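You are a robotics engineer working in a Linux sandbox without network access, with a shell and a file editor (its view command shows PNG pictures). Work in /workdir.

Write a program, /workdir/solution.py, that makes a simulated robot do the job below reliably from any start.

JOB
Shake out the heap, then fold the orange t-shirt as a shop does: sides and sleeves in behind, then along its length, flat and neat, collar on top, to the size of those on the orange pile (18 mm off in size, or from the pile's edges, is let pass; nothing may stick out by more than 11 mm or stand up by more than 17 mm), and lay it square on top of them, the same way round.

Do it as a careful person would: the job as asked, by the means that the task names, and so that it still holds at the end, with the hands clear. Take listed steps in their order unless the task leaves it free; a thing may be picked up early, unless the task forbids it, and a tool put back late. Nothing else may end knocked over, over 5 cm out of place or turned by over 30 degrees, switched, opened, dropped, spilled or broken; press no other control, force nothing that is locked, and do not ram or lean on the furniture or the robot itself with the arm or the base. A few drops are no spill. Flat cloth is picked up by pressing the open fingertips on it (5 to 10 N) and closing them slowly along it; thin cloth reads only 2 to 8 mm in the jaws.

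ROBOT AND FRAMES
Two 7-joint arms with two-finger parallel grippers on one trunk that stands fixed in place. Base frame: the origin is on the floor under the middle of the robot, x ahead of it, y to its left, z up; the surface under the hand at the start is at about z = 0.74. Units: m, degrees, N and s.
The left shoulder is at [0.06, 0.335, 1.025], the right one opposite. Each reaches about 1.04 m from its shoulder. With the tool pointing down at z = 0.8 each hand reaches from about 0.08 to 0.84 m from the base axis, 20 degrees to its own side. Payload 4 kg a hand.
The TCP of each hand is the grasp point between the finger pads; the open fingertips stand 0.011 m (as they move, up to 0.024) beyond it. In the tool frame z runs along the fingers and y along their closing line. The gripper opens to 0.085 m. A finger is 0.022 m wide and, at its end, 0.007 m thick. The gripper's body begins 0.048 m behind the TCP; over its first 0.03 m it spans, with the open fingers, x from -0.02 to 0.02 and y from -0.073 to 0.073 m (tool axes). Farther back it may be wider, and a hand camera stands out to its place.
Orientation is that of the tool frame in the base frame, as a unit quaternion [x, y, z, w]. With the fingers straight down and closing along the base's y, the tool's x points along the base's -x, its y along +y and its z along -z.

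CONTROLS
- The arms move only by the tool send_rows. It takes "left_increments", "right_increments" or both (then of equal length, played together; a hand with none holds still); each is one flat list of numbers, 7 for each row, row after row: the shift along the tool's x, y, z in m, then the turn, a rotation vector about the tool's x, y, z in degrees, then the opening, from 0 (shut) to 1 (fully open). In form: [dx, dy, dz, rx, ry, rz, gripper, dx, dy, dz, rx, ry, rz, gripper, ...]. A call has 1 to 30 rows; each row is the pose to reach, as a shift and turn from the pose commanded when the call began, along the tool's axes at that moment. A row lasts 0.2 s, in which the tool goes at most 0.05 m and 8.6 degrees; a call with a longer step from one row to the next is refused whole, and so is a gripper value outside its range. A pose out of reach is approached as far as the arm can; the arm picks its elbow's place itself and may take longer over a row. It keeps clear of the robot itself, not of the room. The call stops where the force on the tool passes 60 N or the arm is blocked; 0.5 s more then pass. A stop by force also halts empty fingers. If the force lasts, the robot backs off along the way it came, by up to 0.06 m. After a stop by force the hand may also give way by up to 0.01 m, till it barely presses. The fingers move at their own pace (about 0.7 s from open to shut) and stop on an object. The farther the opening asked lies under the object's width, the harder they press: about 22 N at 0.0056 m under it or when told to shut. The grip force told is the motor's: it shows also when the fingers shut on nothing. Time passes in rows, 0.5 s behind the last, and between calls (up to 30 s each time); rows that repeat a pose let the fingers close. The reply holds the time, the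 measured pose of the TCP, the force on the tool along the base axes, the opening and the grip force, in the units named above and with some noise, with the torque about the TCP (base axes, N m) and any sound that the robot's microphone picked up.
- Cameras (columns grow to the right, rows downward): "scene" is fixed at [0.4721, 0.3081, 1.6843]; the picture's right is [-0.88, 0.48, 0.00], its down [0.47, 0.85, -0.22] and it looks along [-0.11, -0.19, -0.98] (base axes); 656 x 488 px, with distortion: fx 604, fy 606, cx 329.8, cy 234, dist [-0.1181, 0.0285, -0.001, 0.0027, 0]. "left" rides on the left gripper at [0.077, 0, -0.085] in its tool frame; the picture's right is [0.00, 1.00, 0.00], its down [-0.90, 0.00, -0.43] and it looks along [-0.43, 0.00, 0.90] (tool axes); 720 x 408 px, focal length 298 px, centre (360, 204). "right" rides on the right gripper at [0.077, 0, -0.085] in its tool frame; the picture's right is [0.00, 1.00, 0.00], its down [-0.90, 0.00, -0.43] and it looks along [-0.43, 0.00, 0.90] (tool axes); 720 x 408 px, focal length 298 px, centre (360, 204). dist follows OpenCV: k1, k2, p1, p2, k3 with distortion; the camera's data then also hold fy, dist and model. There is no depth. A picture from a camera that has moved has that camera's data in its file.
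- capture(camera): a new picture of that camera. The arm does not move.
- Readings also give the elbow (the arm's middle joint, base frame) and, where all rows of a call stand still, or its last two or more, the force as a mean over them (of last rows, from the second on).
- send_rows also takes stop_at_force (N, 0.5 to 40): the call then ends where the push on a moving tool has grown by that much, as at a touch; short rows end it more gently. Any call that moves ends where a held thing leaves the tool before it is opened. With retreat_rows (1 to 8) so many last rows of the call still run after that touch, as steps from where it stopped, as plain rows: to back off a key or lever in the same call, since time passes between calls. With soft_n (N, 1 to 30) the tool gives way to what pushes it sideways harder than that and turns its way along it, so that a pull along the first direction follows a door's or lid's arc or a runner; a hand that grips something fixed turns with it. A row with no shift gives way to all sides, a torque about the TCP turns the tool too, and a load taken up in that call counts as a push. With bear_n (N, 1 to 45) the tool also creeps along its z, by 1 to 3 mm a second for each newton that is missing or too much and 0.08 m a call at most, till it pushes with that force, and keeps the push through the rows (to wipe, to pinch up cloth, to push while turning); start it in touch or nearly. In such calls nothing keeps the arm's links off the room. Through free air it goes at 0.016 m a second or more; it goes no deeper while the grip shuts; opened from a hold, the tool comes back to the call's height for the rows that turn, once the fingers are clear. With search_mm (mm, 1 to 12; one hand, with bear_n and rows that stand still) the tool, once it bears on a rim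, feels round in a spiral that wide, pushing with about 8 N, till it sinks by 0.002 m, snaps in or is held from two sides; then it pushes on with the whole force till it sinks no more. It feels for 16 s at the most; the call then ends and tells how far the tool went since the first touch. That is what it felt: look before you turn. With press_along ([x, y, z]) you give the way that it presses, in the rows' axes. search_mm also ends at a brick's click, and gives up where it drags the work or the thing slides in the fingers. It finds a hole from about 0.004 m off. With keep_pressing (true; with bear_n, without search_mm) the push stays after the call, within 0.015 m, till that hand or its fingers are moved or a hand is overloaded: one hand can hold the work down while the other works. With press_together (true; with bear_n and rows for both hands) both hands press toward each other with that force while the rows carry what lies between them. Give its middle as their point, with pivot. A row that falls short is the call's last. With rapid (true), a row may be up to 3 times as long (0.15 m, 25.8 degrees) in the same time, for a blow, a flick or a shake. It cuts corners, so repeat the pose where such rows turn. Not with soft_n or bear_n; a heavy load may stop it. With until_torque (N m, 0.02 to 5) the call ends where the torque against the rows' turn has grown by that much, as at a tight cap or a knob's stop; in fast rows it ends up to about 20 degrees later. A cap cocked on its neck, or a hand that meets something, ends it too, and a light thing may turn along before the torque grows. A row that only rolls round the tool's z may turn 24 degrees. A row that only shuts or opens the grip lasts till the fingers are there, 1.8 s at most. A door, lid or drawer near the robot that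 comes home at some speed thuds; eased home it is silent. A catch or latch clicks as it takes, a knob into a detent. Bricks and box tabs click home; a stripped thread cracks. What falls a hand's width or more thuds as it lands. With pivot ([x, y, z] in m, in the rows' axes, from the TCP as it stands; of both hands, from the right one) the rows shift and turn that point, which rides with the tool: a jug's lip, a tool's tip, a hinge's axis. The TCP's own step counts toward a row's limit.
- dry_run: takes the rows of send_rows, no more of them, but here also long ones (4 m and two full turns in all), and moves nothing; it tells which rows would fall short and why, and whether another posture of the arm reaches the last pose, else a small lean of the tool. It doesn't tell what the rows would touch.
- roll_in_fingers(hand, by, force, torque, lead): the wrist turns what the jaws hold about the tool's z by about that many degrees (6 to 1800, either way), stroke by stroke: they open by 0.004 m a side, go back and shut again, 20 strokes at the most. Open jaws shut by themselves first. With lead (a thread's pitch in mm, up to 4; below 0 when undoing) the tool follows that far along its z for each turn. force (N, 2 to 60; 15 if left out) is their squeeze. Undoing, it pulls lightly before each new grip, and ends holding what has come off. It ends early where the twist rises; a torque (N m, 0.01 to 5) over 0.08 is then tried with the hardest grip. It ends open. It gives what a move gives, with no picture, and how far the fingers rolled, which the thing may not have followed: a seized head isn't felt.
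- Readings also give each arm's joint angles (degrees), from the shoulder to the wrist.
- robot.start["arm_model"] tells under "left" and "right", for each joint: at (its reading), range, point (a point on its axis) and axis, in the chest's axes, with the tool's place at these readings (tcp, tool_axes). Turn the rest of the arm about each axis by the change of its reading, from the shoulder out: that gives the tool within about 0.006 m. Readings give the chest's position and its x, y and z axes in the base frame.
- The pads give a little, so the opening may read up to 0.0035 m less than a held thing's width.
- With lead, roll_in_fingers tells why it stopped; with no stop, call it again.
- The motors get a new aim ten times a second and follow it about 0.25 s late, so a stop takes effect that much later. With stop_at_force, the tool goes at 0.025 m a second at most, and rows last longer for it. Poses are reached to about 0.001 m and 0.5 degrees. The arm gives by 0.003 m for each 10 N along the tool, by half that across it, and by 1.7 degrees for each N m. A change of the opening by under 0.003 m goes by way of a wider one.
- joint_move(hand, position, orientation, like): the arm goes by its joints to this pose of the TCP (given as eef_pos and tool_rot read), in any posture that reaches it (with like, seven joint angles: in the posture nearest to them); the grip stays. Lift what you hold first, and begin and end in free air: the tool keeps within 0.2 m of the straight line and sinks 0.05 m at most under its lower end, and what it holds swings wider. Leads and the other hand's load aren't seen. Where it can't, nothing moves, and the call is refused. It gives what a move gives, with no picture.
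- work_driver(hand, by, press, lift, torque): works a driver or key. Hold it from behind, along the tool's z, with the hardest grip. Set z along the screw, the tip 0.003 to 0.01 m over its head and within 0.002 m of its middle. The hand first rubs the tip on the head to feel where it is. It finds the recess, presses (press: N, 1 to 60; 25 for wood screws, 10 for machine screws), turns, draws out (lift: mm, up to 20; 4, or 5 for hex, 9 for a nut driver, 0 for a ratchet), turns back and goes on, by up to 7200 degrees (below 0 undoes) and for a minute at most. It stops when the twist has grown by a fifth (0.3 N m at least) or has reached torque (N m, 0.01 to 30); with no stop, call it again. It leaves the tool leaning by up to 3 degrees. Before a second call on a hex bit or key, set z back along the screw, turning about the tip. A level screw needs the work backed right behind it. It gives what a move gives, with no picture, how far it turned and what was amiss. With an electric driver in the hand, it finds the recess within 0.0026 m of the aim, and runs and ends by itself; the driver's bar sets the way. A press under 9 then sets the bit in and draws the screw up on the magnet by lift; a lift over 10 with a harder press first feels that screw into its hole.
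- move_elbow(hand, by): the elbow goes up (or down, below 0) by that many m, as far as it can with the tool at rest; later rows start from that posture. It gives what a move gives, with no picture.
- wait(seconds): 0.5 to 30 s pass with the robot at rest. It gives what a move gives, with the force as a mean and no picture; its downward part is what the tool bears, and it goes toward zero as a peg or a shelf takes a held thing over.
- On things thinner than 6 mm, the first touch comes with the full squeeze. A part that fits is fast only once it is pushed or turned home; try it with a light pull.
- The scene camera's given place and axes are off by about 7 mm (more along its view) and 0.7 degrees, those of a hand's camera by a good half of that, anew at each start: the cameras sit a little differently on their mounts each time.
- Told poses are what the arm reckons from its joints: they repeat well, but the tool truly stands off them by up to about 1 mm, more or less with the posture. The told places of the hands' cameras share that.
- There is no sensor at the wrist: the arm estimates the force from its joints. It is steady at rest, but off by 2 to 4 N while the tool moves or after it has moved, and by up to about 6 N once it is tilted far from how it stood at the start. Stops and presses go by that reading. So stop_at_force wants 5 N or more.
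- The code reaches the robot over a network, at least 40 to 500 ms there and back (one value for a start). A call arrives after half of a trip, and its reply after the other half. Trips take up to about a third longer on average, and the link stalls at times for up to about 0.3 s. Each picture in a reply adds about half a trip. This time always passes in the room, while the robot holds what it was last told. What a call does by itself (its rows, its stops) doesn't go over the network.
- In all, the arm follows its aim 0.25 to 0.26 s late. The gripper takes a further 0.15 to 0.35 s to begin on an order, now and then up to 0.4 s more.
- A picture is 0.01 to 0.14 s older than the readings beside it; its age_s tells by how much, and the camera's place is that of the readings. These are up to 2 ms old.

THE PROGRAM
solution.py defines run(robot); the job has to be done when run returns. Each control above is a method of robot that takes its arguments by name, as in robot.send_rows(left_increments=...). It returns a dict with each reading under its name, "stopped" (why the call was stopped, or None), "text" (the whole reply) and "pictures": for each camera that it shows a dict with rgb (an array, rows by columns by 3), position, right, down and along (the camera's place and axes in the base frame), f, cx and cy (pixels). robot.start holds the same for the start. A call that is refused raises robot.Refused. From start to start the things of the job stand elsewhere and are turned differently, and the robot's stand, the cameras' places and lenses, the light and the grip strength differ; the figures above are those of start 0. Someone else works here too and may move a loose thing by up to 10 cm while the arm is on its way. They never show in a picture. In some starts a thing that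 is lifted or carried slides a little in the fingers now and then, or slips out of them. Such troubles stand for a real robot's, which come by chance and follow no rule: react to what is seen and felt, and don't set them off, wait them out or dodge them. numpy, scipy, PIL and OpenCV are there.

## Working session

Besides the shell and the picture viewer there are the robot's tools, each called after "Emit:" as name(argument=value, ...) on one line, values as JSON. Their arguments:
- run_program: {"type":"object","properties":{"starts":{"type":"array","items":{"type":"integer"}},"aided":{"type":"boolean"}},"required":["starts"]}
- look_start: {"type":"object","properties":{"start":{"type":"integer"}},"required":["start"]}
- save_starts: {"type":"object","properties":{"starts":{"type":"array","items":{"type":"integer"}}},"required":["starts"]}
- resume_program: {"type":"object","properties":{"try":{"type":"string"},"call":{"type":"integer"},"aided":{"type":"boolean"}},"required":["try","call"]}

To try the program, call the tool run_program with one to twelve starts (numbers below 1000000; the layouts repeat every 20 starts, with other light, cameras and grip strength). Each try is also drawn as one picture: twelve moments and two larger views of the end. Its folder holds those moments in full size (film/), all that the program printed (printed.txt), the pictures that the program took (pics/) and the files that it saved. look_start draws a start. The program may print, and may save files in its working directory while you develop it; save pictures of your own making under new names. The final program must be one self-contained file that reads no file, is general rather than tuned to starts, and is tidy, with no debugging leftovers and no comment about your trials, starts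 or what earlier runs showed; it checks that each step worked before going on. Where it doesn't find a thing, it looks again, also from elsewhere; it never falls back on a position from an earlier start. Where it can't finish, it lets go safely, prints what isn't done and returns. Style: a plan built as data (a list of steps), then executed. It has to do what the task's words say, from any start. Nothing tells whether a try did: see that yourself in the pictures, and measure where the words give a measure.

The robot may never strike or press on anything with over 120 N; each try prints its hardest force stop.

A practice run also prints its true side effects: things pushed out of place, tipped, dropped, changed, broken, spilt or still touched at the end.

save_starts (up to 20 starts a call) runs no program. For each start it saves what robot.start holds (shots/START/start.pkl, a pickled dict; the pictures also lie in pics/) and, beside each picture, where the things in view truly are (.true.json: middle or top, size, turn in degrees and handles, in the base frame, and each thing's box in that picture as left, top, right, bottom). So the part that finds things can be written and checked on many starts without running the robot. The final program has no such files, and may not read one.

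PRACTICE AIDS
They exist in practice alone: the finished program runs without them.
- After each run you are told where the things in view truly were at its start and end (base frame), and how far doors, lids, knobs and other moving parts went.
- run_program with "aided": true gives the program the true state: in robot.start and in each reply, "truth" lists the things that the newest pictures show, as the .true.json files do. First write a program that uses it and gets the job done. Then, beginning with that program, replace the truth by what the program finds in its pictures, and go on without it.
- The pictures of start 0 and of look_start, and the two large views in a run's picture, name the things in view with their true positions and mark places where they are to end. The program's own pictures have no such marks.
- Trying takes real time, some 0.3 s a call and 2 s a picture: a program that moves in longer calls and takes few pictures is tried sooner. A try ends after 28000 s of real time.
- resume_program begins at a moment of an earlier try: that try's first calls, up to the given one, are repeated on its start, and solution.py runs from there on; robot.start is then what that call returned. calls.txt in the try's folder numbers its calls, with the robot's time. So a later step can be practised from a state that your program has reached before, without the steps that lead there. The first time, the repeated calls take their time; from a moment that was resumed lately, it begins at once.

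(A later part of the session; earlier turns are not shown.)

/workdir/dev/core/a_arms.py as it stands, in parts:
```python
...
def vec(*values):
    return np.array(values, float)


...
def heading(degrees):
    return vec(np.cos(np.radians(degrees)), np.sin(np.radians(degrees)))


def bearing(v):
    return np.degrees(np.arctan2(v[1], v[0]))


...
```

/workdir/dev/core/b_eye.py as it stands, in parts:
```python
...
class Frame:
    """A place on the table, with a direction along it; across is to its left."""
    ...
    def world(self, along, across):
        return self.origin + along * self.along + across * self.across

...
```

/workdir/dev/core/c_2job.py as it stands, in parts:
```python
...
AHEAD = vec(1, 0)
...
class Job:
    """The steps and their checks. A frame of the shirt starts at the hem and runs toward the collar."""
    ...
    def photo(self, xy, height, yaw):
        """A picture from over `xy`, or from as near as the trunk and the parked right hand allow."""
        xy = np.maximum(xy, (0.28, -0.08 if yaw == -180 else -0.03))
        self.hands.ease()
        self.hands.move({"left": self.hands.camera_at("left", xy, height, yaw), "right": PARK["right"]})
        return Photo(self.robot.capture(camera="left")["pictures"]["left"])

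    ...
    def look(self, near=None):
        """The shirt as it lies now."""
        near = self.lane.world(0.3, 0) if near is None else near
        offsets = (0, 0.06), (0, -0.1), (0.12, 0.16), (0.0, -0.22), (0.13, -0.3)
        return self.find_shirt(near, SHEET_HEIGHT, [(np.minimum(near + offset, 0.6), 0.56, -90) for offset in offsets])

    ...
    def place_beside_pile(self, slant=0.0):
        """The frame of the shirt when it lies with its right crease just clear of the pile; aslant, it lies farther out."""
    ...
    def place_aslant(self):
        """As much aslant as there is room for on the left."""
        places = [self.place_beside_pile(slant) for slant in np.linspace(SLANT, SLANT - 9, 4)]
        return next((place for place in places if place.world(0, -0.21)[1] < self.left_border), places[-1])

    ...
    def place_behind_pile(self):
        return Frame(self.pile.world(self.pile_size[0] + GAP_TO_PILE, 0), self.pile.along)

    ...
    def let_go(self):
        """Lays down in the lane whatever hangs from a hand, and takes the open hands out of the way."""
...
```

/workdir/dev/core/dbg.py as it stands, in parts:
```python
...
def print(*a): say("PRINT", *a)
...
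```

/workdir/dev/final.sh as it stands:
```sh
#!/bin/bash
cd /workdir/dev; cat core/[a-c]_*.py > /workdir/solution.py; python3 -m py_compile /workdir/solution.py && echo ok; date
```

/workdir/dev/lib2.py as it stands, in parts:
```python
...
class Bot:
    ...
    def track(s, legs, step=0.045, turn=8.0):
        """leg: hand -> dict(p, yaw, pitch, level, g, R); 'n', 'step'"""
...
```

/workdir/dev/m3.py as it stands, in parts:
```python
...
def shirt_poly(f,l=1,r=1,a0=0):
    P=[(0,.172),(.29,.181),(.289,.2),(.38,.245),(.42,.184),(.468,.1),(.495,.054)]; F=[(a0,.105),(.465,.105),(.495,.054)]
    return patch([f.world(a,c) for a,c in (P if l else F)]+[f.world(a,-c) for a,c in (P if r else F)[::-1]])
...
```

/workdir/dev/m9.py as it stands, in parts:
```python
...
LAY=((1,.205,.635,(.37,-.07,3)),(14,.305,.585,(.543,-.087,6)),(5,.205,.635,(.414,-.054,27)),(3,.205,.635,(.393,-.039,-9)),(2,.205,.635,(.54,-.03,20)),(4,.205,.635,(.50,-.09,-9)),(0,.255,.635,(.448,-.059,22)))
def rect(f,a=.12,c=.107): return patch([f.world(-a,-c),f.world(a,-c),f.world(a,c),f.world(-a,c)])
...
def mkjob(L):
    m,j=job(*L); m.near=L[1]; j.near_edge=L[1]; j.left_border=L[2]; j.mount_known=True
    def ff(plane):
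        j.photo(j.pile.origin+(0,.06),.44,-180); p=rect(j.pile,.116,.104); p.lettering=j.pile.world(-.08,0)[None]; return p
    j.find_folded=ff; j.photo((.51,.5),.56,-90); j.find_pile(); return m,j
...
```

```bash
cd /workdir/dev; cat core/b_eye.py core/c_1cloth.py
```

```text
# ---------------------------------------------------------------- seeing

CELL = 0.002
GRID = np.stack(np.meshgrid(np.arange(0.08, 1.0, CELL), np.arange(-0.4, 0.78, CELL), indexing="ij"), -1)
OPEN_FINGER = np.array([(180, 230), (280, 230), (280, 310), (240, 408), (0, 408), (0, 300), (110, 290)])
MOUNT_SCATTER = np.array([0.004, 0.004, 0.006, 0.007, 0.007, 0.007])
SHEET_HEIGHT = 0.004


class Photo:
    """A hand camera's picture. Its tones are log red/green, green/blue and brightness against the bare table."""

    def __init__(self, picture):
        self.camera = picture
        light = np.log(cv2.GaussianBlur(picture["rgb"].astype(np.float32), (0, 0), 0.7) + 4)
        tone = np.dstack([light[..., 0] - light[..., 1], light[..., 1] - light[..., 2], light[..., 0]])
        near_fingers = np.zeros(tone.shape[:2], np.uint8)
        for finger in OPEN_FINGER, OPEN_FINGER * [-1, 1] + [tone.shape[1], 0]:
            cv2.fillPoly(near_fingers, [finger.astype(np.int32)], 1)
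        plain = tone[(near_fingers == 0) & (tone[..., 0] + tone[..., 1] < 0.6)]
        self.tone = tone - np.median(plain[plain[:, 2] >= np.median(plain[:, 2])], axis=0)
        fingers = (near_fingers > 0) & (self.tone[..., 2] < -0.8) & ~is_orange(self.tone)
        self.free = ~ndimage.binary_dilation(ndimage.binary_opening(fingers), iterations=5)

    @cached_property
    def weave(self):
        """The fine grain of the picture, at even contrast."""
        light = np.log(self.camera["rgb"].astype(np.float32).sum(axis=2) + 8)
        grain = cv2.GaussianBlur(light, (0, 0), 0.7) - cv2.GaussianBlur(light, (0, 0), 3)
        return grain / np.sqrt(cv2.GaussianBlur(grain ** 2, (0, 0), 3) + 1e-5)

    def pixels(self, points, mount):
        """The rows and columns of points of the base frame. `mount` is how far the camera sits shifted and turned."""
        camera = self.camera
        axes = np.array([camera["right"], camera["down"], camera["along"]])
        local = ((points - camera["position"]) @ axes.T - mount[:3]) @ Rotation.from_rotvec(mount[3:]).as_matrix()
        scale = camera["f"] / np.maximum(local[..., 2], 1e-3)
        return camera["cy"] - 0.5 + scale * local[..., 1], camera["cx"] - 0.5 + scale * local[..., 0]


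def is_orange(tone):
    return (tone[..., 0] > 0.24) & (tone[..., 1] > 0.25) & (tone[..., 2] > -1.7)


def widened(mask, by):
    return ndimage.distance_transform_edt(~mask) * CELL <= by if mask.any() else mask


def fit_line(points):
    """Slope and offset of the line that most of the points follow."""
    if len(points) < 8:
        raise Trouble("an edge of the shirt is not where it should be")
    run, rise = (points[:, None] - points).reshape(-1, 2).T
    slope = np.median(rise[run > CELL] / run[run > CELL])
    return vec(slope, np.median(points[:, 1] - slope * points[:, 0]))


@dataclass
class Frame:
    """A place on the table, with a direction along it; across is to its left."""
    origin: np.ndarray
    along: np.ndarray

    @property
    def across(self):
        return left_of(self.along)

    def world(self, along, across):
        return self.origin + along * self.along + across * self.across

    def local(self, xy):
        return (xy - self.origin) @ np.array([self.along, self.across]).T

    def halfway(self, other):
        return Frame((self.origin + other.origin) / 2, unit(self.along + other.along))

    def is_near(self, other, distance, degrees):
        return np.linalg.norm(self.origin - other.origin) < distance and self.along @ other.along > np.cos(np.radians(degrees))


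class TopView:
    """Hand camera pictures laid onto a level plane, as maps over GRID."""

    def __init__(self, height):
        self.points = np.dstack([GRID, np.full(GRID.shape[:2], TABLE + height)])
        self.tone = np.zeros(self.points.shape, np.float32)
        self.seen = np.zeros(GRID.shape[:2], bool)

    def add(self, photo, mount):
        row, column = (np.clip(v, -9, 9999).astype(np.float32) for v in photo.pixels(self.points, mount))
        new = (cv2.remap(photo.free.astype(np.uint8), column, row, cv2.INTER_NEAREST) > 0) & ~self.seen
        self.tone[new] = cv2.remap(photo.tone, column, row, cv2.INTER_LINEAR, borderMode=cv2.BORDER_REPLICATE)[new]
        self.seen |= new

    def patches(self, within=True):
        """The separate pieces of orange cloth, the largest first."""
        orange = ndimage.binary_closing(ndimage.binary_opening(is_orange(self.tone) & within), iterations=2)
        labels, count = ndimage.label(ndimage.binary_fill_holes(orange))
        sizes = np.bincount(labels.ravel(), minlength=count + 1)[1:] * CELL ** 2
        return [Patch(self, labels == k + 1) for k in np.argsort(-sizes) if sizes[k] > 0.008]

    def border(self, axis, start, end, strip):
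        """The first straight edge that crosses `strip` of the other axis, going from `start` toward `end`."""
        ticks, others = (GRID[:, 0, 0], GRID[0, :, 1])[::1 - 2 * axis]
        tone, seen = (np.swapaxes(a, 0, axis)[:, (others > strip[0]) & (others < strip[1])] for a in (self.tone, self.seen))
        steps = np.abs(tone[4:] - tone[:-4]).sum(axis=2) * (seen[4:] & seen[:-4])
        strength, ticks = np.median(steps, axis=1), ticks[2:-2]
        found = ticks[(strength > 0.15) & ((ticks - start) * (ticks - end) < 0)]
        return found[np.argmin(abs(found - start))] + np.sign(end - start) * 2 * CELL if len(found) else end


class Patch:
    """One piece of cloth as seen from above."""

    def __init__(self, view, mask):
        self.view, self.mask = view, mask
        self.points = GRID[mask]
        self.area = len(self.points) * CELL ** 2
        contour = max(cv2.findContours(mask.astype(np.uint8), cv2.RETR_EXTERNAL, cv2.CHAIN_APPROX_NONE)[0], key=len)
        self.outline = GRID[contour[:, 0, 1], contour[:, 0, 0]]
        self.out_of_sight = GRID[ndimage.binary_dilation(mask, iterations=3) & ~view.seen]

    @cached_property
    def lettering(self):
        """The dark part of the print on the chest."""
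        inner = ~widened(~self.mask, 0.008)
        hue, light = self.view.tone[inner][:, :2].sum(axis=1), self.view.tone[inner][:, 2]
        return GRID[inner][(hue < 0.6 * np.median(hue)) & (light < np.median(light) - 0.3)]

    def shows_print(self):
        return len(self.lettering) > 200

    def tip(self, way):
        return self.outline[np.argmax(self.outline @ way)]

    def ends(self):
        """The two points that lie farthest apart, the right one first."""
        way = max((heading(degrees) for degrees in range(0, 180, 3)), key=lambda v: np.ptp(self.outline @ v))
        return self.tip(-way), self.tip(way)

    def outward(self, tip):
        return unit(tip - self.points[np.linalg.norm(self.points - tip, axis=1) < 0.05].mean(axis=0))

    def is_corner(self, tip):
        """Whether two long straight edges meet at this point of the outline, as they do at the hem but not at a sleeve."""
        outline = np.roll(self.outline, -np.argmin(np.linalg.norm(self.outline - tip, axis=1)), axis=0) - tip
        arms = [arm[:np.argmax(np.linalg.norm(arm, axis=1) > 0.18) + 1] for arm in (outline, outline[::-1])]
        return all(abs(arm @ left_of(unit(arm[-1]))).max() < 0.0215 for arm in arms)

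    def edge(self, frame, way, low, high):
        """The outermost points toward `way` (along, across in the frame), over a stretch of the other axis."""
        axis = int(abs(way[1]))
        local = frame.local(self.points)
        slices = (local[abs(local[:, 1 - axis] - at) < 1.5 * CELL] for at in np.arange(low, high, 2 * CELL))
        points = [part[np.argmax(part @ way)] for part in slices if len(part)]
        if not points:
            raise Trouble("an edge of the shirt is not where it should be")
        return np.array(points)

    def box(self, way):
        """The frame at the middle of the smallest box round it, along the side nearest to `way`, and its size."""
        angle = cv2.minAreaRect(self.outline.astype(np.float32) * 1000)[2]
        frame = Frame(vec(0, 0), max((heading(angle + 90 * k) for k in range(4)), key=lambda v: v @ way))
        local = frame.local(self.outline)
        return Frame(frame.world(*(local.min(axis=0) + local.max(axis=0)) / 2), frame.along), np.ptp(local, axis=0) + CELL

    def rectangle(self, way):
        """The frame at the middle of the rectangle that its edges follow, along `way`, and its size."""
        frame, size = self.box(way)
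        for _ in range(2):
            ends = [fit_line(self.edge(frame, vec(end, 0), -0.4 * size[1], 0.4 * size[1])[:, ::-1]) for end in (-1, 1)]
            sides = [fit_line(self.edge(frame, vec(0, side), -0.4 * size[0], 0.4 * size[0])) for side in (-1, 1)]
            slopes, offsets = np.transpose([ends, sides], (2, 0, 1))
            turn = (slopes[1].sum() - slopes[0, 0]) / 3
            frame = Frame(frame.world(*offsets.mean(axis=1)), unit(frame.along + turn * frame.across))
            size = np.diff(offsets)[:, 0] + CELL
        return frame, size

    def sticks_out(self, frame, size):
        return (abs(frame.local(self.outline)) - size / 2).max()

    def hem(self, way):
        """The frame at the middle of a straight hem at the end toward `way`, along the shirt."""
        corners = [self.tip(way + side * left_of(way)) for side in (1, -1)]
        frame = Frame(np.mean(corners, axis=0), left_of(unit(corners[0] - corners[1])))
        width = np.linalg.norm(corners[0] - corners[1])
        if not 0.30 < width < 0.39:
            return None
        end = self.edge(frame, vec(-1, 0), -0.45 * width, 0.45 * width)
        sides = np.vstack([self.edge(frame, vec(0, side), 0.02, 0.17) for side in (1, -1)])
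        if np.ptp(end[:, 0]) > 0.025 or np.abs(abs(sides[:, 1]) - width / 2).max() > 0.035:
            return None
        return frame


def fit_mount(photos, shirt):
    """How the camera sits on its mount: so that its pictures of the spread shirt's outline agree best."""
    rim = GRID[widened(shirt.mask, 0.012) & widened(~shirt.mask, 0.012)]
    points = np.column_stack([rim, np.full(len(rim), TABLE + SHEET_HEIGHT)])
    maps = [cv2.GaussianBlur(np.clip(photo.tone[..., :2].sum(axis=2), 0.25, 0.75), (0, 0), 2.0) for photo in photos]
    weights = np.array([ndimage.map_coordinates(1.0 * ndimage.binary_erosion(photo.free, iterations=10),
                                                photo.pixels(points, np.zeros(6)), order=0) for photo in photos])

    def misfit(scaled):
        mount = (scaled - 1) * MOUNT_SCATTER
        seen = np.array([ndimage.map_coordinates(image, photo.pixels(points, mount), order=1, mode="nearest")
                         for photo, image in zip(photos, maps)])
        mean = (seen * weights).sum(axis=0) / np.maximum(weights.sum(axis=0), 1)
        return np.concatenate([((seen - mean) * weights).ravel(), 0.08 * (scaled - 1)])

    return (least_squares(misfit, np.ones(6), loss="soft_l1", f_scale=0.1, diff_step=0.01).x - 1) * MOUNT_SCATTER


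def relief(photos, mount, patch, base):
    """The heights over `base`, all over a patch but its rim, at which two pictures of its weave agree."""
    window = ndimage.find_objects(patch.mask.astype(int))[0]
    inner = ~widened(~patch.mask, 0.008)[window]
    heights = np.arange(-0.006, 0.065, 0.001)
    aside = flat(left_of(unit(np.subtract(photos[0].camera["position"], photos[1].camera["position"]))))

    def misfit(height, slip):
        points = np.dstack([GRID[window], np.full(inner.shape, TABLE + base + height)])
        first, second = (ndimage.map_coordinates(photo.weave, photo.pixels(points + half * slip * aside, mount), order=1)
                         for photo, half in zip(photos, (-0.5, 0.5)))
        return ndimage.gaussian_filter(np.minimum((first - second) ** 2, 2.5), 0.0045 / CELL)

    trials = (np.array([misfit(height, slip) for height in heights]) for slip in np.linspace(-0.003, 0.003, 9))
    misfits = min(trials, key=lambda trial: trial.min(axis=0)[inner].mean())
    sure = inner & (misfits.min(axis=0) < 0.45)
    if sure.sum() < 500:
        raise Trouble("the cloth's height cannot be made out")
    return ndimage.median_filter(heights[misfits.argmin(axis=0)], 5)[sure]


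# ---------------------------------------------------------------- handling cloth

FINGER_WIDTH = 0.022
NIP_OPENING = 0.45
NIP_HALF = NIP_OPENING * HALF_JAW
YAW_RANGE = {"left": (-290, -40), "right": (-280, 0)}


@dataclass
class Bite:
    """A place on the cloth's edge and the way out there; how much to take; how far the jaws may be turned off it."""
    edge: np.ndarray
    outward: np.ndarray
    depth: float = 0.028
    play: float = 15.0
    lean: tuple = (0.0, 0.0)
    yaw: float = None
    height: float = 0.0


def touching(hand, spot, yaw, play, wish=(0.0, 0.0)):
    """The easiest pose within `play` of `yaw` in which both fingertips touch a level surface at `spot`."""
    choices = {}
    for turn in np.linspace(-play, play, 13):
        try:
            lean = level_lean(hand, spot, yaw + turn, wish)
        except Trouble:
            continue
        angle, axis = lean.magnitude(), lean.apply(-UP)
        if angle < 1.0 and YAW_RANGE[hand][0] <= yaw + turn <= YAW_RANGE[hand][1]:
            corner = min(1.0, 4 * angle) * FINGER_WIDTH / 2 * (np.cos(angle) * unit(flat(axis)) + np.sin(angle) * UP)
            cost = np.linalg.norm(np.degrees(angle) * unit(axis[:2]) - wish) + abs(turn) * (0.25 + 25 / play)
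            choices[cost] = Pose(spot + corner, yaw + turn, lean, NIP_OPENING)
    if not choices:
        raise Trouble(f"the {hand} hand cannot touch the table at {np.round(spot[:2], 2)}")
    return choices[min(choices)]


def stand_off(hand, pose):
    """A pose over this one, drawn back if the hand leans: there the other arm is passed low."""
    tip = pose.tip + 0.06 * UP - 0.12 * flat(pose.lean.apply(-UP))
    return replace(pose, tip=tip, lean=least_lean(hand, tip, pose.lean))


class Hands(Arms):
    """Takes up, shakes and lets go of cloth."""

    def __init__(self, robot):
        super().__init__(robot)
        self.outer_finger = dict.fromkeys(HANDS, 1.0)

    def holding(self):
        return [hand for hand in HANDS if self.holds(hand)]

    def span(self):
        return np.linalg.norm(self.tip("left") - self.tip("right"))

    def aim(self, hand, bite, tilt):
        """The pose of the open jaws on the table at a bite, and the way to the outer finger."""
        near = bite.yaw or np.clip(bearing(bite.edge - SHOULDER[hand][:2]) - 180, -200, -100)
        yaw = nearest_yaw(bite.outward, near)
        pose = touching(hand, above(bite.edge + (NIP_HALF - bite.depth) * bite.outward, bite.height), yaw, bite.play, bite.lean)
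        outward = heading(bearing(bite.outward) + pose.yaw - yaw)
        return replace(pose, lean=pointing(-outward, tilt) * pose.lean), outward

    def come_down(self, poses, short):
        """Comes from above to `short` before the poses, along the fingers."""
        self.ease(poses)
        poses = {hand: replace(pose, tip=pose.tip - short * pose.lean.apply(-UP)) for hand, pose in poses.items()}
        self.move({hand: vars(stand_off(hand, pose)) for hand, pose in poses.items()},
                  *({hand: vars(replace(pose, tip=pose.tip + up * UP)) for hand, pose in poses.items()} for up in (0.04, 0)))

    def pinch(self, bites, force, tilt):
        """Presses the open fingertips on the cloth. The inner finger stays put while the outer one sweeps the edge to it."""
        poses, outward = {}, {}
        for hand, bite in bites.items():
            poses[hand], outward[hand] = self.aim(hand, bite, tilt)
            self.outer_finger[hand] = np.sign(poses[hand].rot.apply([0, 1, 0])[:2] @ outward[hand])
        self.come_down(poses, 0.012)
        shut = {hand: dict(tip=self.tip(hand) - NIP_HALF * flat(outward[hand]), lean=self.pose[hand].lean, grip=0.0)
                for hand in bites}
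        self.send(self.rows([{"rows": 4}, {"rows": 4, **shut}, {"rows": 2}], 0.04, 8), bear_n=force)

    def nip(self, bites, force=7.0, tilt=0.0):
        """Takes the bites. A hand that gets too little cloth to hold tries again, farther in."""
        self.pinch(bites, force, tilt)
        for deeper in 0.005, 0.01:
            thin = {hand: replace(bite, depth=bite.depth + deeper) for hand, bite in bites.items() if self.width(hand) < 0.0018}
            if thin:
                self.release(thin)
                self.pinch(thin, 10, tilt)
        self.check_hold(bites)

    def shifted(self, hand, by):
        tip = self.tip(hand) + by
        return dict(tip=tip, lean=least_lean(hand, tip, self.pose[hand].lean, farthest=0.71))

    def shake(self, by=0.06, times=2):
        hands = self.holding()
        self.move(*({hand: self.shifted(hand, -drop * UP) for hand in hands} for drop in (by, 0) * times),
                  step=0.14, rapid=True)

    def release(self, hands, sweep=0.012):
        """Opens with the inner finger at rest, so that the outer one strokes the edge flat, and lifts."""
        outward = {hand: unit(flat(self.pose[hand].rot.apply([0, self.outer_finger[hand], 0]))) for hand in hands}
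        away = {hand: (NIP_HALF + sweep) * outward[hand] for hand in hands}
        self.move({"rows": 4, **{hand: {**self.shifted(hand, NIP_HALF * outward[hand]), "grip": NIP_OPENING} for hand in hands}},
                  {"rows": 2, **{hand: self.shifted(hand, away[hand] + 0.003 * UP) for hand in hands}},
                  {hand: self.shifted(hand, away[hand] + 0.09 * UP) for hand in hands})

    def turn_over(self, ends, leans, rise=0.5, rows=12):
        """Carries the held edge over to `ends` as a page is turned. The hands turn so that the edge does not twist."""
        starts, goals = {hand: self.pose[hand] for hand in ends}, {}
        for hand, start in starts.items():
            skew = start.yaw - nearest_yaw(ends[hand] - start.tip, start.yaw)
            goal = replace(start, yaw=start.yaw - 2 * skew, lean=least_lean(hand, ends[hand], leans[hand]))
            goals[hand] = replace(goal, tip=ends[hand] + FINGER_WIDTH / 2 * abs(goal.rot.apply([1, 0, 0])[2]) * UP)

        def leg(part):
            changes = {}
            for hand, start in starts.items():
                pose, way = start.toward(goals[hand], part), goals[hand].tip - start.tip
                tip = start.tip + way * (1 - np.cos(np.pi * part)) / 2 + rise * np.linalg.norm(way) * np.sin(np.pi * part) * UP
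                changes[hand] = dict(tip=tip, yaw=pose.yaw, lean=least_lean(hand, tip, pose.lean))
            return changes

        self.move(*(leg(k / rows) for k in range(1, rows + 1)))

    def slide(self, path, force=11.0):
        """Presses the fingertips on the cloth in the first poses of `path` and slides it over the table through the others."""
        first, *others = ({hand: replace(pose, grip=0.3) for hand, pose in poses.items()} for poses in path)
        self.come_down(first, 0.008)
        self.send(self.rows([{"rows": 10, **{hand: {} for hand in first}}], 0.015, 8), bear_n=force)
        off = {hand: self.tip(hand) - pose.tip - self.pushed_in[hand] * UP for hand, pose in first.items()}
        self.move(*({hand: vars(replace(pose, tip=pose.tip + off[hand])) for hand, pose in poses.items()} for poses in others),
                  step=0.02, turn=4)
        self.move({hand: self.shifted(hand, 0.025 * UP) for hand in first},
                  {hand: vars(stand_off(hand, replace(self.pose[hand], tip=self.tip(hand) + 0.025 * UP))) for hand in first})

    def slip_off(self, way):
        """Opens, the lower fingers keeping their height, and nudges the freed edge toward `way` so that it falls flat."""
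        hands = self.holding()
        clear = {hand: NIP_HALF * abs(self.pose[hand].rot.apply([0, 1, 0])[2]) * UP for hand in hands}
        self.move({"rows": 4, **{hand: {**self.shifted(hand, clear[hand]), "grip": NIP_OPENING} for hand in hands}},
                  {"rows": 3, **{hand: self.shifted(hand, clear[hand] + 0.03 * flat(way) + 0.008 * UP) for hand in hands}},
                  {hand: self.shifted(hand, 0.04 * flat(way) + 0.09 * UP) for hand in hands})

    def pull_taut(self, most):
        """Parts the hands until the cloth between them pulls, and gives the span with a little slack."""
        apart = unit(self.tip("left") - self.tip("right")) * max(0.0, most - self.span()) / 2
        leg = {"left": dict(tip=self.tip("left") + apart), "right": dict(tip=self.tip("right") - apart)}
        self.send(self.rows([leg], 0.006, 8), stop_at_force=6)
        self.check_hold(HANDS)
        return self.span() - 0.012


class Pair:
    """Poses of two hands that hold the ends of one edge of the cloth and keep it from twisting."""

    def __init__(self, hands, span):
        self.span = span
        turn = bearing(hands.tip("left") - hands.tip("right")) - 90
        self.yaw = {hand: hands.pose[hand].yaw - turn for hand in HANDS}

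    def at(self, frame, along, height, lean=UPRIGHT, level=False):
        leg = {}
        for hand, side in zip(HANDS, (1, -1)):
            yaw = np.clip(self.yaw[hand] + bearing(frame.along), -250, -110)
            tip = above(frame.world(along, side * self.span / 2), height)
            pose = touching(hand, tip, yaw, 24) if level else Pose(tip, yaw, least_lean(hand, tip, lean), 0.0)
            leg[hand] = {**vars(pose), "grip": 0.0}
        return leg
```

```bash
cd /workdir/dev; cat m9.py; cat smoke.py; cat x22.py; cat b.sh; cat x15.py
```

```text
exec(open("/workdir/dev/m3.py").read().split("\nif __name__")[0])
LAY=((1,.205,.635,(.37,-.07,3)),(14,.305,.585,(.543,-.087,6)),(5,.205,.635,(.414,-.054,27)),(3,.205,.635,(.393,-.039,-9)),(2,.205,.635,(.54,-.03,20)),(4,.205,.635,(.50,-.09,-9)),(0,.255,.635,(.448,-.059,22)))
def rect(f,a=.12,c=.107): return patch([f.world(-a,-c),f.world(a,-c),f.world(a,c),f.world(-a,c)])
def narrow(f): return patch([f.world(a,c) for a,c in ((0,.17),(.3,.17),(.43,.195),(.45,.1),(.45,-.1),(.43,-.195),(.3,-.17),(0,-.17))])
g['relief']=lambda *a: np.full(5,.02)
def mkjob(L):
    m,j=job(*L); m.near=L[1]; j.near_edge=L[1]; j.left_border=L[2]; j.mount_known=True
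    def ff(plane):
        j.photo(j.pile.origin+(0,.06),.44,-180); p=rect(j.pile,.116,.104); p.lettering=j.pile.world(-.08,0)[None]; return p
    j.find_folded=ff; j.photo((.51,.5),.56,-90); j.find_pile(); return m,j
if __name__=='__main__':
  for L in (LAY if len(sys.argv)<2 or sys.argv[1]=='a' else [LAY[int(sys.argv[1])]]):
    m,j=mkjob(L); W=j.lane.world
    if len(sys.argv)>2: show(m)
    f0=Frame(W(.5,0),heading(183)); f=Frame(vec(L[1]+max(.53,.76-L[1])+.014,j.track.origin[1]),heading(181)); f1=Frame(vec(f.origin[0],min(f.origin[1]+.1,L[2]-.2)),f.along); f2=j.place_aslant(); f3=j.place_beside_pile()
    ry=GRID[j.gap_to_pile(GRID)<0,1].max()+.09; ft=Frame(vec(max(.48,L[1]+.24),ry+.42),heading(-85))
    print('--',L,'tr',j.track.origin[1].round(3),'aslant',f2.origin.round(3),round(bearing(-f2.along)),'straight',f3.origin.round(3))
    st=iter([shirt_poly(f0),shirt_poly(f),narrow(ft),shirt_poly(f0),shirt_poly(f),shirt_poly(f1),shirt_poly(f1,0,1),shirt_poly(f2,0,1),shirt_poly(f2,0,0),shirt_poly(f3,0,0),rect(Frame(f3.world(.12,0),AHEAD)),rect(j.place_behind_pile())])
    def fs(near,plane,vps):
        for v in vps[:2 if plane<.01 else 1]: j.photo(*v)
        j.sighting=next(st); j.sighting.lettering=np.zeros((300,2)); return j.sighting
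    j.find_shirt=fs; j.look()
    for name,do,check in [(p.name,p.do,p.check) for p in PLAN[2:]]:
        try: do(j); check(j)
        except Trouble as e: print(name,'TROUBLE',e)
    j.let_go(); print(m.t)
"""runs solution.run on the mock, feeding it the captures of an earlier run in order"""
import sys,os,glob; sys.path.insert(0,'/workdir/dev'); os.chdir('/workdir/tmp')
from mock import *
g=load(); m=Mock(15); m.quiet=True
caps_=iter(sorted(glob.glob('/workdir/runs/'+(sys.argv[1] if len(sys.argv)>1 else '017_start0')+'/cap*left*.pkl')))
class End(BaseException): pass
def capture(camera):
    f=next(caps_,None)
    if f is None: raise End()
    return {'pictures':{camera:pickle.load(open(f,'rb'))['pic']},'truth':None}
m.capture=capture
if os.path.exists('log.txt'): os.remove('log.txt')
try: g['run'](m)
except End: pass
if os.path.exists('log.txt'): print(''.join(l[:170] if len(l)<171 else l[:170]+'\n' for l in open('log.txt') if not l.startswith('#'))[-1800:])
S112 = {'tr': 0.337, 'lane': [0.21, 0.365], 'lw': 0.526, 'pile': [0.4108, -0.0546], 'pa': [0.8944, 0.4472], 'ps': [0.2372, 0.2113], 'mount': [-0.00251, -0.00218, 0.00547, 0.00881, 0.00064, -0.00055]}
S47 = {'tr': 0.301, 'lane': [0.206, 0.346], 'lw': 0.584, 'pile': [0.4358, -0.0553], 'pa': [0.9975, 0.0712], 'ps': [0.2331, 0.2112], 'mount': [0.00185, 0.00231, 0.00216, -0.00137, 0.00378, -0.00389]}
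def main(robot):
    if robot.start["t"] > 210:
        j = restore(robot, S112); j.look(); metrics(j, "turn_face_down")
        j.smooth_right(); say("CHECK", j.has_right_sleeve_out())

    else:
        j = restore(robot, S47); j.look(j.place_aslant().world(0.3, -0.05)); metrics(j, "fold_right")
        j.lift_sleeve(j.spine(1), -1); metrics(j, "fold_right")
        j.slide_aslant(); say("CHECK", j.lies_aslant())
#!/bin/bash
# b.sh exp.py : core + dev hooks + experiment -> solution.py
cd /workdir/dev; cat core/[a-c]_*.py core/dbg.py "$@" > /workdir/solution.py; python3 -m py_compile /workdir/solution.py && echo ok; date
def main(robot):
    instrument(lenient_from=4, tmax=470); real_run(robot)
```

```bash
cd /workdir/dev; sh b.sh x15.py; timeout 500 python3 m9.py 2>&1 | tail -60 | cut -c1-220
```

```text
ok
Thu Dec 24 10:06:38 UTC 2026
-- (1, 0.205, 0.635, (0.37, -0.07, 3)) tr 0.289 aslant [0.87  0.402] 40 straight [0.78 0.19]
call 7 lay_flat {'left j2': (-4.243,)}
call 22 lay_toward_robot/spread/turn_face_down {'shelf': (0.038, 'mod', 'l', (0.59, 0.42, 1.18))}
call 26 lay_toward_robot/spread/turn_face_down {'shelf': (0.024, 'cam', 'l', (0.65, 0.55, 1.23))}
smooth out the right sleeve TROUBLE an edge of the shirt is not where it should be
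call 57 come_down/pinch/nip {'arms': (0.016, 'fore', 'cam')}
call 67 photo/look/slide_aslant {'shelf': (0.035, 'fore', 'l', (0.7, 0.27, 1.07))}
smooth out the left sleeve TROUBLE an edge of the shirt is not where it should be
call 69 come_down/pinch/nip {'arms': (-0.051, 'upper', 'fore')}
call 71 turn_over/fold/fold_left {'arms': (-0.065, 'upper', 'fore')}
Traceback (most recent call last):
  File "/workdir/dev/m9.py", line 24, in <module>
    try: do(j); check(j)
         ~~^^^
  File "sol", line 1063, in fold_length
  File "sol", line 754, in look_closely
  File "/workdir/dev/m9.py", line 21, in fs
    j.sighting=next(st); j.sighting.lettering=np.zeros((300,2)); return j.sighting
               ~~~~^^^^
StopIteration
```

```bash
cd /workdir/dev; cat m3.py | head -60; cat core/dbg.py | cut -c1-200
```

```text
exec(open('/workdir/dev/m2.py').read().split("\nif __name__")[0])
g['say']=lambda *a:None; g['peek']=lambda *a:None
def shirt_poly(f,l=1,r=1,a0=0):
    P=[(0,.172),(.29,.181),(.289,.2),(.38,.245),(.42,.184),(.468,.1),(.495,.054)]; F=[(a0,.105),(.465,.105),(.495,.054)]
    return patch([f.world(a,c) for a,c in (P if l else F)]+[f.world(a,-c) for a,c in (P if r else F)[::-1]])
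def show(m):
    sr=m.send_rows; me=m.move_elbow
    def s(**k):
        r=sr(**k); print(m.n,[round(v) for v in m.q['left']],[round(v) for v in m.q['right']]); return r
    def e(**k):
        r=me(**k); print('elbow',k['hand'],[round(v) for v in m.q[k['hand']]]); return r
    m.send_rows=s; m.move_elbow=e
if __name__=='__main__':
  for L in LAY[:int(sys.argv[1]) if len(sys.argv)>1 else 9]:
    print('--',L); m,j=job(*L); W=j.lane.world; j.mount_known=True
    if len(sys.argv)>2: show(m)
    y=max(j.pile.world(*j.pile_size/2*(e,1))[1] for e in (1,-1))+.145
    f=Frame(W(max(.51,.73-L[1]),-.025),heading(182)); f2=Frame(vec(max(.79,L[1]+.53),y),heading(180)); st=iter([(f,1,1),(f,0,1),(f2,0,1),(f2,0,0),(f2,0,0,.25),(f2,0,0)])
    def look(a=.3,h=.56,p=0,across=0): j.photo(W(a,.06+across),h,-90); j.shirt=shirt_poly(*next(st)); return j.shirt
    j.look=look; j.find_pile=lambda: j.photo(j.pile.origin+(0,.06),.44,-180); look(); j.fold_right(); j.slide_over(); j.fold_left(); j.fold_length(); j.lay_on_pile(); j.find_pile(); print(m.elb, m.t)


# ---------------------------------------------------------------- development hooks
import os, pickle, time, traceback
T0 = time.time()
def say(*a):
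    with open("log.txt", "a") as f: f.write(" ".join(map(str, a)) + "\n")
class Spy:
    def __init__(s, robot): s.r = robot; s.start = robot.start; s.Refused = robot.Refused; s.n = 0; s.last = robot.start; s.truth = robot.start.get("truth"); s.calls = 0
    def __getattr__(s, name):
        def call(**kw):
            import sys
            rep = getattr(s.r, name)(**kw); s.calls += 1
            names = [f.name for f in traceback.extract_stack()[:-1] if f.name not in ("call", "send", "move", "<module>", "run", "picture", "photo", "find", "_run_code", "_run_module_as_main", "main",
            if name == "capture":
                s.n += 1; s.truth = rep.get("truth")
                if "Mock" not in type(s.r).__name__:
                    pickle.dump({"pic": rep["pictures"][kw["camera"]], "truth": s.truth, "state": {k: v for k, v in s.last.items() if k not in ("pictures", "truth")}}, open(f"cap_{s.n:03d}_{kw['camera
                t = next((t for t in s.truth or [] if t["name"] == "orange t-shirt"), None)
                say(f"#{s.calls} cap {s.n} {kw['camera']} {'/'.join(names[-3:])}", f"open {t['lies_open']} top {t['top_z']}" if t and "lies_open" in t else "")
            else:
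                s.last = rep
                say(f"#{s.calls} r{time.time()-T0:.0f} t{rep['t']:.0f} {'/'.join(names[-3:])} " + " ".join(f"{h[0].upper()}{np.round(rep[h+'_eef_pos'],3).tolist()} w{rep[h+'_gripper_width']*1000:.1f} 
            return rep
        return call
real_run = run
def run(robot):
    try: main(Spy(robot))
    except Exception as e:
        say(traceback.format_exc()); _print("EXC", repr(e)[:100])
def state(j): say("STATE", dict(tr=round(float(j.track.origin[1]), 3), lane=j.lane.origin.round(4).tolist(), lw=round(float(j.lane_width), 3), pile=j.pile.origin.round(4).tolist(), pa=j.pile.along.rou
def restore(robot, d):
    j = Job(robot); j.lane = Frame(vec(*d["lane"]), AHEAD); j.lane_width = d["lw"]; j.near_edge = d['lane'][0]; j.track = Frame(vec(d['lane'][0], d.get('tr', 0.3)), AHEAD); j.left_border = d['lane'][1
    return j
S15 = dict(lane=[0.218, 0.336], lw=0.56, pile=[0.3996, -0.0767], pa=[0.9864, 0.1644], ps=[0.2331, 0.2111], mount=[-0.0045, 0.002, 0.0024, -0.001, -0.0016, -0.0042])
def stereo(j, xy, h=0.36):
    for d in (-1, 1): j.photo(vec(*xy) + d * vec(0.035, 0.035) + vec(0, 0.04), h, -90)
def peek(j, tag=""):
    j.robot.capture(camera="scene"); t = next((t for t in j.robot.truth or [] if t["name"] == "orange t-shirt"), None)
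    if t:
        c = np.array(t["own_corners"]); n = np.array(t["neck"]); m = c[:2].mean(0); across = unit(c[0] - c[1]) * np.sign(c[0, 1] - c[1, 1]); down = unit(n - m); nor = unit(np.cross(down, across))
        s = c[2:][np.argsort(-c[2:, 1])]
        say("PEEK", tag, "neck", n.tolist(), "tips(out of plane +x/up, across)", [(int(1000 * (p - m) @ nor), int(1000 * (p - n) @ across)) for p in s], "z", s[:, 2].tolist())
def metrics(j, name):
    s = j.sighting; mm = lambda v: np.round(np.asarray(v) * 1000).astype(int).tolist(); out = {}
    try:
        if name in ("lay_flat", "turn_face_down", "slide_left", "fold_right", "slide_aslant", "fold_left", "slide_straight"):
            f = j.spine(1, -1) if name in ("lay_flat", "turn_face_down", "slide_left", "fold_left", "slide_straight") else j.spine(1)
            out = dict(o=mm(f.origin), b=round(float(bearing(-f.along)), 1), L=mm(j.length(f)), let=len(s.lettering))
            for side in (1, -1): out[side] = [mm(side * np.median(s.edge(f, vec(0, side), a, a + 0.02)[:, 1])) for a in (0.02, 0.12, 0.24, 0.33, 0.42)] + [mm(side * f.local(s.tip(side * f.across))[1])
            out["area"] = [int(j.sleeve_area(f, side) * 1e4) for side in (1, -1)]
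            out["hem"] = [mm(np.median(s.edge(f, vec(-1, 0), c - 0.01, c + 0.01)[:, 0])) for c in (-0.085, 0, 0.085)]
    except Exception as e: out["exc"] = repr(e)[:60]
    if out: say("M", name, out)
def _wrap(nm):
    f = getattr(Job, nm)
    def g(j): r = f(j); metrics(j, nm); return r
    setattr(Job, nm, g)
_wrap("slide_left"); _wrap("slide_aslant")
_su = Job.heights
def heights(j, patch, base, o):
    h = _su(j, patch, base, o); say("M heights", np.round(np.percentile(h, [10, 50, 90, 99, 99.7]) * 1000).astype(int).tolist(), "sure", round(len(h) / len(patch.points), 2)); return h
Job.heights = heights
_ip = Job.is_packet
def is_packet(j, s, most):
    f, size = s.rectangle(AHEAD); mm = lambda v: np.round(np.asarray(v) * 1000).astype(int).tolist()
    say("M packet", mm(size), "out", mm(s.sticks_out(f, size)), "pile", mm(j.pile_size), "off", mm(j.pile.local(f.origin)), round(float(bearing(f.along) - bearing(j.pile.along)), 1), "over", mm(s.stic
Job.is_packet = is_packet
_print = print
def print(*a): say("PRINT", *a)
class Cut(Exception): pass
def instrument(lenient_from=99, tmax=1e9):
    for k, p in enumerate(PLAN):
        def do(j, f=p.do):
            j.robot.job = j
            if j.hands.reply["t"] > tmax and f.__name__ in ("shake_out", "lay_flat", "turn_face_down") or j.hands.reply["t"] > tmax + 330: raise Cut("time")
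            say("STEP", f.__name__, "call", j.robot.calls, "t", round(j.hands.reply["t"]))
            f(j); metrics(j, f.__name__)
            if f.__name__ in ("survey", "shake_out"): state(j)
        def check(j, f=p.check, k=k, nm=p.do.__name__):
            import sys
            fresh = sys._getframe(2).f_code.co_name == "run"
            try: ok = bool(f(j))
            except Trouble as e: ok = False; say("CHECKEXC", repr(e))
            say("CHECK", f.__name__, ok, "" if fresh else "(back)")
            if fresh and k >= lenient_from: return True
            return ok
        do.__name__, check.__name__ = p.do.__name__, p.check.__name__
        p.do, p.check = do, check
```

```bash
cd /workdir/dev; cat > m14.py <<'E'
exec(open("/workdir/dev/m9.py").read().split("\nif __name__")[0])
LIFT=int(sys.argv[1])
for L in LAY:
    m,j=mkjob(L); W=j.lane.world
    f0=Frame(W(.5,0),heading(183)); f=Frame(vec(L[1]+max(.53,.76-L[1])+.014,j.track.origin[1]),heading(181))
    f1=Frame(vec(max(.77,L[1]+.54),min(j.track.origin[1]+.11,L[2]-.2)),f.along); f2=j.place_aslant(); f3=j.place_beside_pile()
    print('--',L,'tr',j.track.origin[1].round(3),'aslant',f2.origin.round(3),round(bearing(-f2.along)),'straight',f3.origin.round(3))
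    nxt=[None]
    def fs(near,plane,vps):
        for v in vps[:2 if plane<.01 else 1]: j.photo(*v)
        j.sighting=nxt[0]; j.sighting.lettering=np.zeros((0,2)); return j.sighting
    j.find_shirt=fs; nxt[0]=shirt_poly(f0); j.look()
    areas=[]
    j.sleeve_area=lambda f,s: areas.pop(0) if areas else 1
    seq=[(Job.lay_flat,shirt_poly(f)),(Job.smooth_right,shirt_poly(f1)),(Job.fold_right,shirt_poly(f1,0,1)),(Job.smooth_left,shirt_poly(f2,0,1)),(Job.fold_left,shirt_poly(f2,0,0)),(Job.slide_straight,shirt_poly(f3,0,0)),(Job.fold_length,rect(Frame(f3.world(.12,0),AHEAD))),(Job.slide_behind,rect(j.place_behind_pile())),(Job.lay_on_pile,None)]
    for do,after in seq:
        nxt[0]=after
        if do in (Job.smooth_right,Job.smooth_left): areas[:]=[0]*LIFT
        try: do(j)
        except Trouble as e: print(do.__name__,'TROUBLE',e)
    j.let_go(); print(m.t)
E
timeout 550 python3 m14.py 2 2>&1 | tail -70 | cut -c1-200
```

```text
-- (1, 0.205, 0.635, (0.37, -0.07, 3)) tr 0.289 aslant [0.87  0.402] 40 straight [0.78 0.19]
call 7 lay_flat {'left j2': (-4.243,)}
call 29 photo/look/slide_aslant {'shelf': (0.035, 'fore', 'l', (0.7, 0.27, 1.07))}
call 31 come_down/pinch/nip {'arms': (0.042, 'upper', 'fore')}
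call 35 photo/look/fold_left {'shelf': (0.028, 'fore', 'l', (0.71, 0.29, 1.07))}
call 43 come_down/pinch/nip {'arms': (0.037, 'wrist', 'wrist')}
call 58 slip_off/lay_on_pile {'arms': (0.04, 'wrist', 'cam'), 'left j3': (-71.507,)}
call 60 let_go {'left j5': (-176.829,), 'left j7': (203.023,)}
194.39999999999998
-- (14, 0.305, 0.585, (0.543, -0.087, 6)) tr 0.269 aslant [0.87  0.402] 34 straight [0.835 0.178]
call 8 lay_flat {'left j2': (-19.659,)}
call 11 photo/look/lay_flat {'right wall': (-0.395,)}
call 31 come_down/pinch/nip {'arms': (0.028, 'upper', 'fore')}
191.19999999999996
call 1 photo {'left j2': (-0.161,), 'left j6': (114.27,)}
-- (5, 0.205, 0.635, (0.414, -0.054, 27)) tr 0.335 aslant [0.87  0.402] 40 straight [0.78 0.25]
call 11 photo/look/lay_flat {'right wall': (-0.391,)}
call 29 photo/look/slide_aslant {'shelf': (0.035, 'fore', 'l', (0.7, 0.27, 1.07))}
call 31 come_down/pinch/nip {'arms': (0.04, 'upper', 'fore')}
call 35 photo/look/fold_left {'shelf': (0.029, 'fore', 'l', (0.71, 0.29, 1.07))}
call 58 slip_off/lay_on_pile {'left j3': (71.046,)}
call 60 let_go {'left j7': (-182.938,)}
205.30000000000004
-- (3, 0.205, 0.635, (0.393, -0.039, -9)) tr 0.335 aslant [0.87  0.402] 40 straight [0.78  0.228]
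call 7 lay_flat {'left j2': (-1.71,)}
call 11 photo/look/lay_flat {'right wall': (-0.39,)}
call 29 photo/look/slide_aslant {'shelf': (0.035, 'fore', 'l', (0.7, 0.27, 1.07))}
call 31 come_down/pinch/nip {'arms': (0.039, 'upper', 'fore')}
call 35 photo/look/fold_left {'shelf': (0.028, 'fore', 'l', (0.71, 0.29, 1.07))}
198.99999999999994
-- (2, 0.205, 0.635, (0.54, -0.03, 20)) tr 0.333 aslant [0.87 0.44] 31 straight [0.78  0.266]
call 7 lay_flat {'left j2': (-2.152,)}
call 11 photo/look/lay_flat {'right wall': (-0.388,)}
call 29 photo/look/slide_aslant {'shelf': (0.028, 'fore', 'l', (0.68, 0.34, 1.06))}
call 31 come_down/pinch/nip {'arms': (0.007, 'upper', 'fore')}
call 35 photo/look/fold_left {'shelf': (0.016, 'fore', 'l', (0.7, 0.35, 1.08))}
call 53 photo/look_closely/slide_behind {'shelf': (0.032, 'fore', 'l', (0.77, 0.06, 1.05))}
203.39999999999998
-- (4, 0.205, 0.635, (0.5, -0.09, -9)) tr 0.283 aslant [0.87  0.414] 40 straight [0.78  0.182]
call 7 lay_flat {'left j2': (-4.739,)}
call 29 photo/look/slide_aslant {'shelf': (0.033, 'fore', 'l', (0.7, 0.29, 1.07))}
call 31 come_down/pinch/nip {'arms': (0.038, 'upper', 'fore')}
call 35 photo/look/fold_left {'shelf': (0.028, 'fore', 'l', (0.71, 0.3, 1.07))}
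call 43 come_down/pinch/nip {'arms': (0.039, 'wrist', 'wrist')}
197.7
-- (0, 0.255, 0.635, (0.448, -0.059, 22)) tr 0.327 aslant [0.87  0.402] 40 straight [0.785 0.238]
call 8 lay_flat {'left j2': (-21.909,)}
call 11 photo/look/lay_flat {'right wall': (-0.388,)}
202.20000000000002
```

```bash
cd /workdir/dev; timeout 550 python3 m14.py 0 2>&1 | head -12 | cut -c1-200; sed -n 1,200p mock.py | cut -c1-240 | grep -n "def \|arms" | head -40
```

```text
-- (1, 0.205, 0.635, (0.37, -0.07, 3)) tr 0.289 aslant [0.87  0.402] 40 straight [0.78 0.19]
call 7 lay_flat {'left j2': (-4.243,)}
call 29 photo/look/slide_aslant {'shelf': (0.035, 'fore', 'l', (0.7, 0.27, 1.07))}
call 31 come_down/pinch/nip {'arms': (0.042, 'upper', 'fore')}
call 35 photo/look/fold_left {'shelf': (0.028, 'fore', 'l', (0.71, 0.29, 1.07))}
call 43 come_down/pinch/nip {'arms': (0.037, 'wrist', 'wrist')}
call 58 slip_off/lay_on_pile {'arms': (0.04, 'wrist', 'cam'), 'left j3': (-71.507,)}
call 60 let_go {'left j5': (-176.829,), 'left j7': (203.023,)}
194.39999999999998
-- (14, 0.305, 0.585, (0.543, -0.087, 6)) tr 0.269 aslant [0.87  0.402] 34 straight [0.835 0.178]
call 8 lay_flat {'left j2': (-19.659,)}
call 11 photo/look/lay_flat {'right wall': (-0.395,)}
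4:def rodr(a,t):
8:def fk(h,q):
13:def step(h,q,p,R):
23:def segd(a,b,c,d):
25:def caps(h,q):
28:def shelf_gap(h,q,near):
37:    def __init__(s,n=0,truth=None,q=None):
40:    def reply(s):
45:    def capture(s,camera): return {'pictures':{camera:s.start['pictures'].get(camera) if s.start['pictures'] else None},'truth':s.truth}
46:    def joint_move(s,hand,position,orientation,like):
50:    def move_elbow(s,hand,by):
59:    def wait(s,seconds): return s.reply()
60:    def send_rows(s,left_increments=None,right_increments=None,rapid=False,**kw):
79:            if d[0]<0.042 and d[0]<w.get('arms',(0,1))[1]: w['arms']=(i,round(float(d[0]),3),d[1],d[2])
85:                seen=s.__dict__.setdefault('seen',{}); w={k:v[1:] for k,v in w.items() if k not in seen or k=='shelf' or (k=='arms' and v[1]<seen[k][0]-0.005 or k=='arms' and s.n-seen['n']>3)}; seen.update(w)
86:                if 'arms' in w: seen['n']=s.n
89:def load(path='/workdir/solution.py'):
```

```bash
cd /workdir/dev; sh final.sh; timeout 550 python3 m14.py 2 2>&1 | grep -v "shelf\|j2\|wall" | tail -70 | cut -c1-200
```

```text
ok
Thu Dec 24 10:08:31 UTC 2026
-- (1, 0.205, 0.635, (0.37, -0.07, 3)) tr 0.289 aslant [0.87  0.402] 40 straight [0.78 0.19]
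call 95 come_down/pinch/nip {'arms': (0.037, 'wrist', 'wrist')}
call 110 slip_off/lay_on_pile {'arms': (0.04, 'wrist', 'cam'), 'left j3': (-71.508,)}
call 112 let_go {'left j5': (-176.828,), 'left j7': (203.022,)}
335.6999999999999
-- (14, 0.305, 0.585, (0.543, -0.087, 6)) tr 0.269 aslant [0.87  0.402] 34 straight [0.835 0.178]
call 83 come_down/pinch/nip {'arms': (0.024, 'upper', 'fore')}
326.4999999999999
-- (5, 0.205, 0.635, (0.414, -0.054, 27)) tr 0.335 aslant [0.87  0.402] 40 straight [0.78 0.25]
call 110 slip_off/lay_on_pile {'left j3': (71.544,)}
call 112 let_go {'left j7': (-183.063,)}
350.39999999999986
-- (3, 0.205, 0.635, (0.393, -0.039, -9)) tr 0.335 aslant [0.87  0.402] 40 straight [0.78  0.228]
344.0999999999999
-- (2, 0.205, 0.635, (0.54, -0.03, 20)) tr 0.333 aslant [0.87 0.44] 31 straight [0.78  0.266]
call 83 come_down/pinch/nip {'arms': (0.004, 'upper', 'fore')}
349.6999999999998
-- (4, 0.205, 0.635, (0.5, -0.09, -9)) tr 0.283 aslant [0.87  0.414] 40 straight [0.78  0.182]
call 95 come_down/pinch/nip {'arms': (0.039, 'wrist', 'wrist')}
335.9999999999999
-- (0, 0.255, 0.635, (0.448, -0.059, 22)) tr 0.327 aslant [0.87  0.402] 40 straight [0.785 0.238]
355.19999999999993
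```

```bash
cd /workdir/dev; sh b.sh x22.py; ls /workdir/runs | tail -8
```

```text
ok
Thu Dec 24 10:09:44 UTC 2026
060_start47
061_start112
062_start112
063_start47
064_start112
065_start112
066_start47
067_start112
```

Emit:
resume_program(try="055_start112", call=97)

```text
start 112: the program ran to its end; ended at 286 s after 31 calls; force stops 0; side effects: none; picture: runs/068_start112/film.png
truly, at the start (base frame, m): orange t-shirt middle [0.444, 0.322, 0.776], its own corners (two of the hem, then the upper outer ends) [[0.371, 0.326, 0.743], [0.456, 0.344, 0.76], [0.459, 0.221, 0.741], [0.39, 0.399, 0.741]], the middle of its top edge [0.537, 0.274, 0.742], 17% lying open; folded orange t-shirt middle [0.414, -0.053, 0.771], turned -63.0 degrees; folded orange t-shirt middle [0.42, -0.045, 0.75], turned -65.0 degrees
truly, at the end (base frame, m): orange t-shirt middle [0.522, 0.43, 0.745], its own corners (two of the hem, then the upper outer ends) [[0.779, 0.596, 0.742], [0.759, 0.263, 0.751], [0.386, 0.182, 0.75], [0.376, 0.624, 0.747]], the middle of its top edge [0.314, 0.439, 0.742], 91% lying open; shirt tub middle [0.64, -0.355, 0.775], turned 0.0 degrees; folded orange t-shirt middle [0.414, -0.053, 0.771], turned -63.0 degrees; folded orange t-shirt middle [0.42, -0.045, 0.75], turned -65.0 degrees
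```

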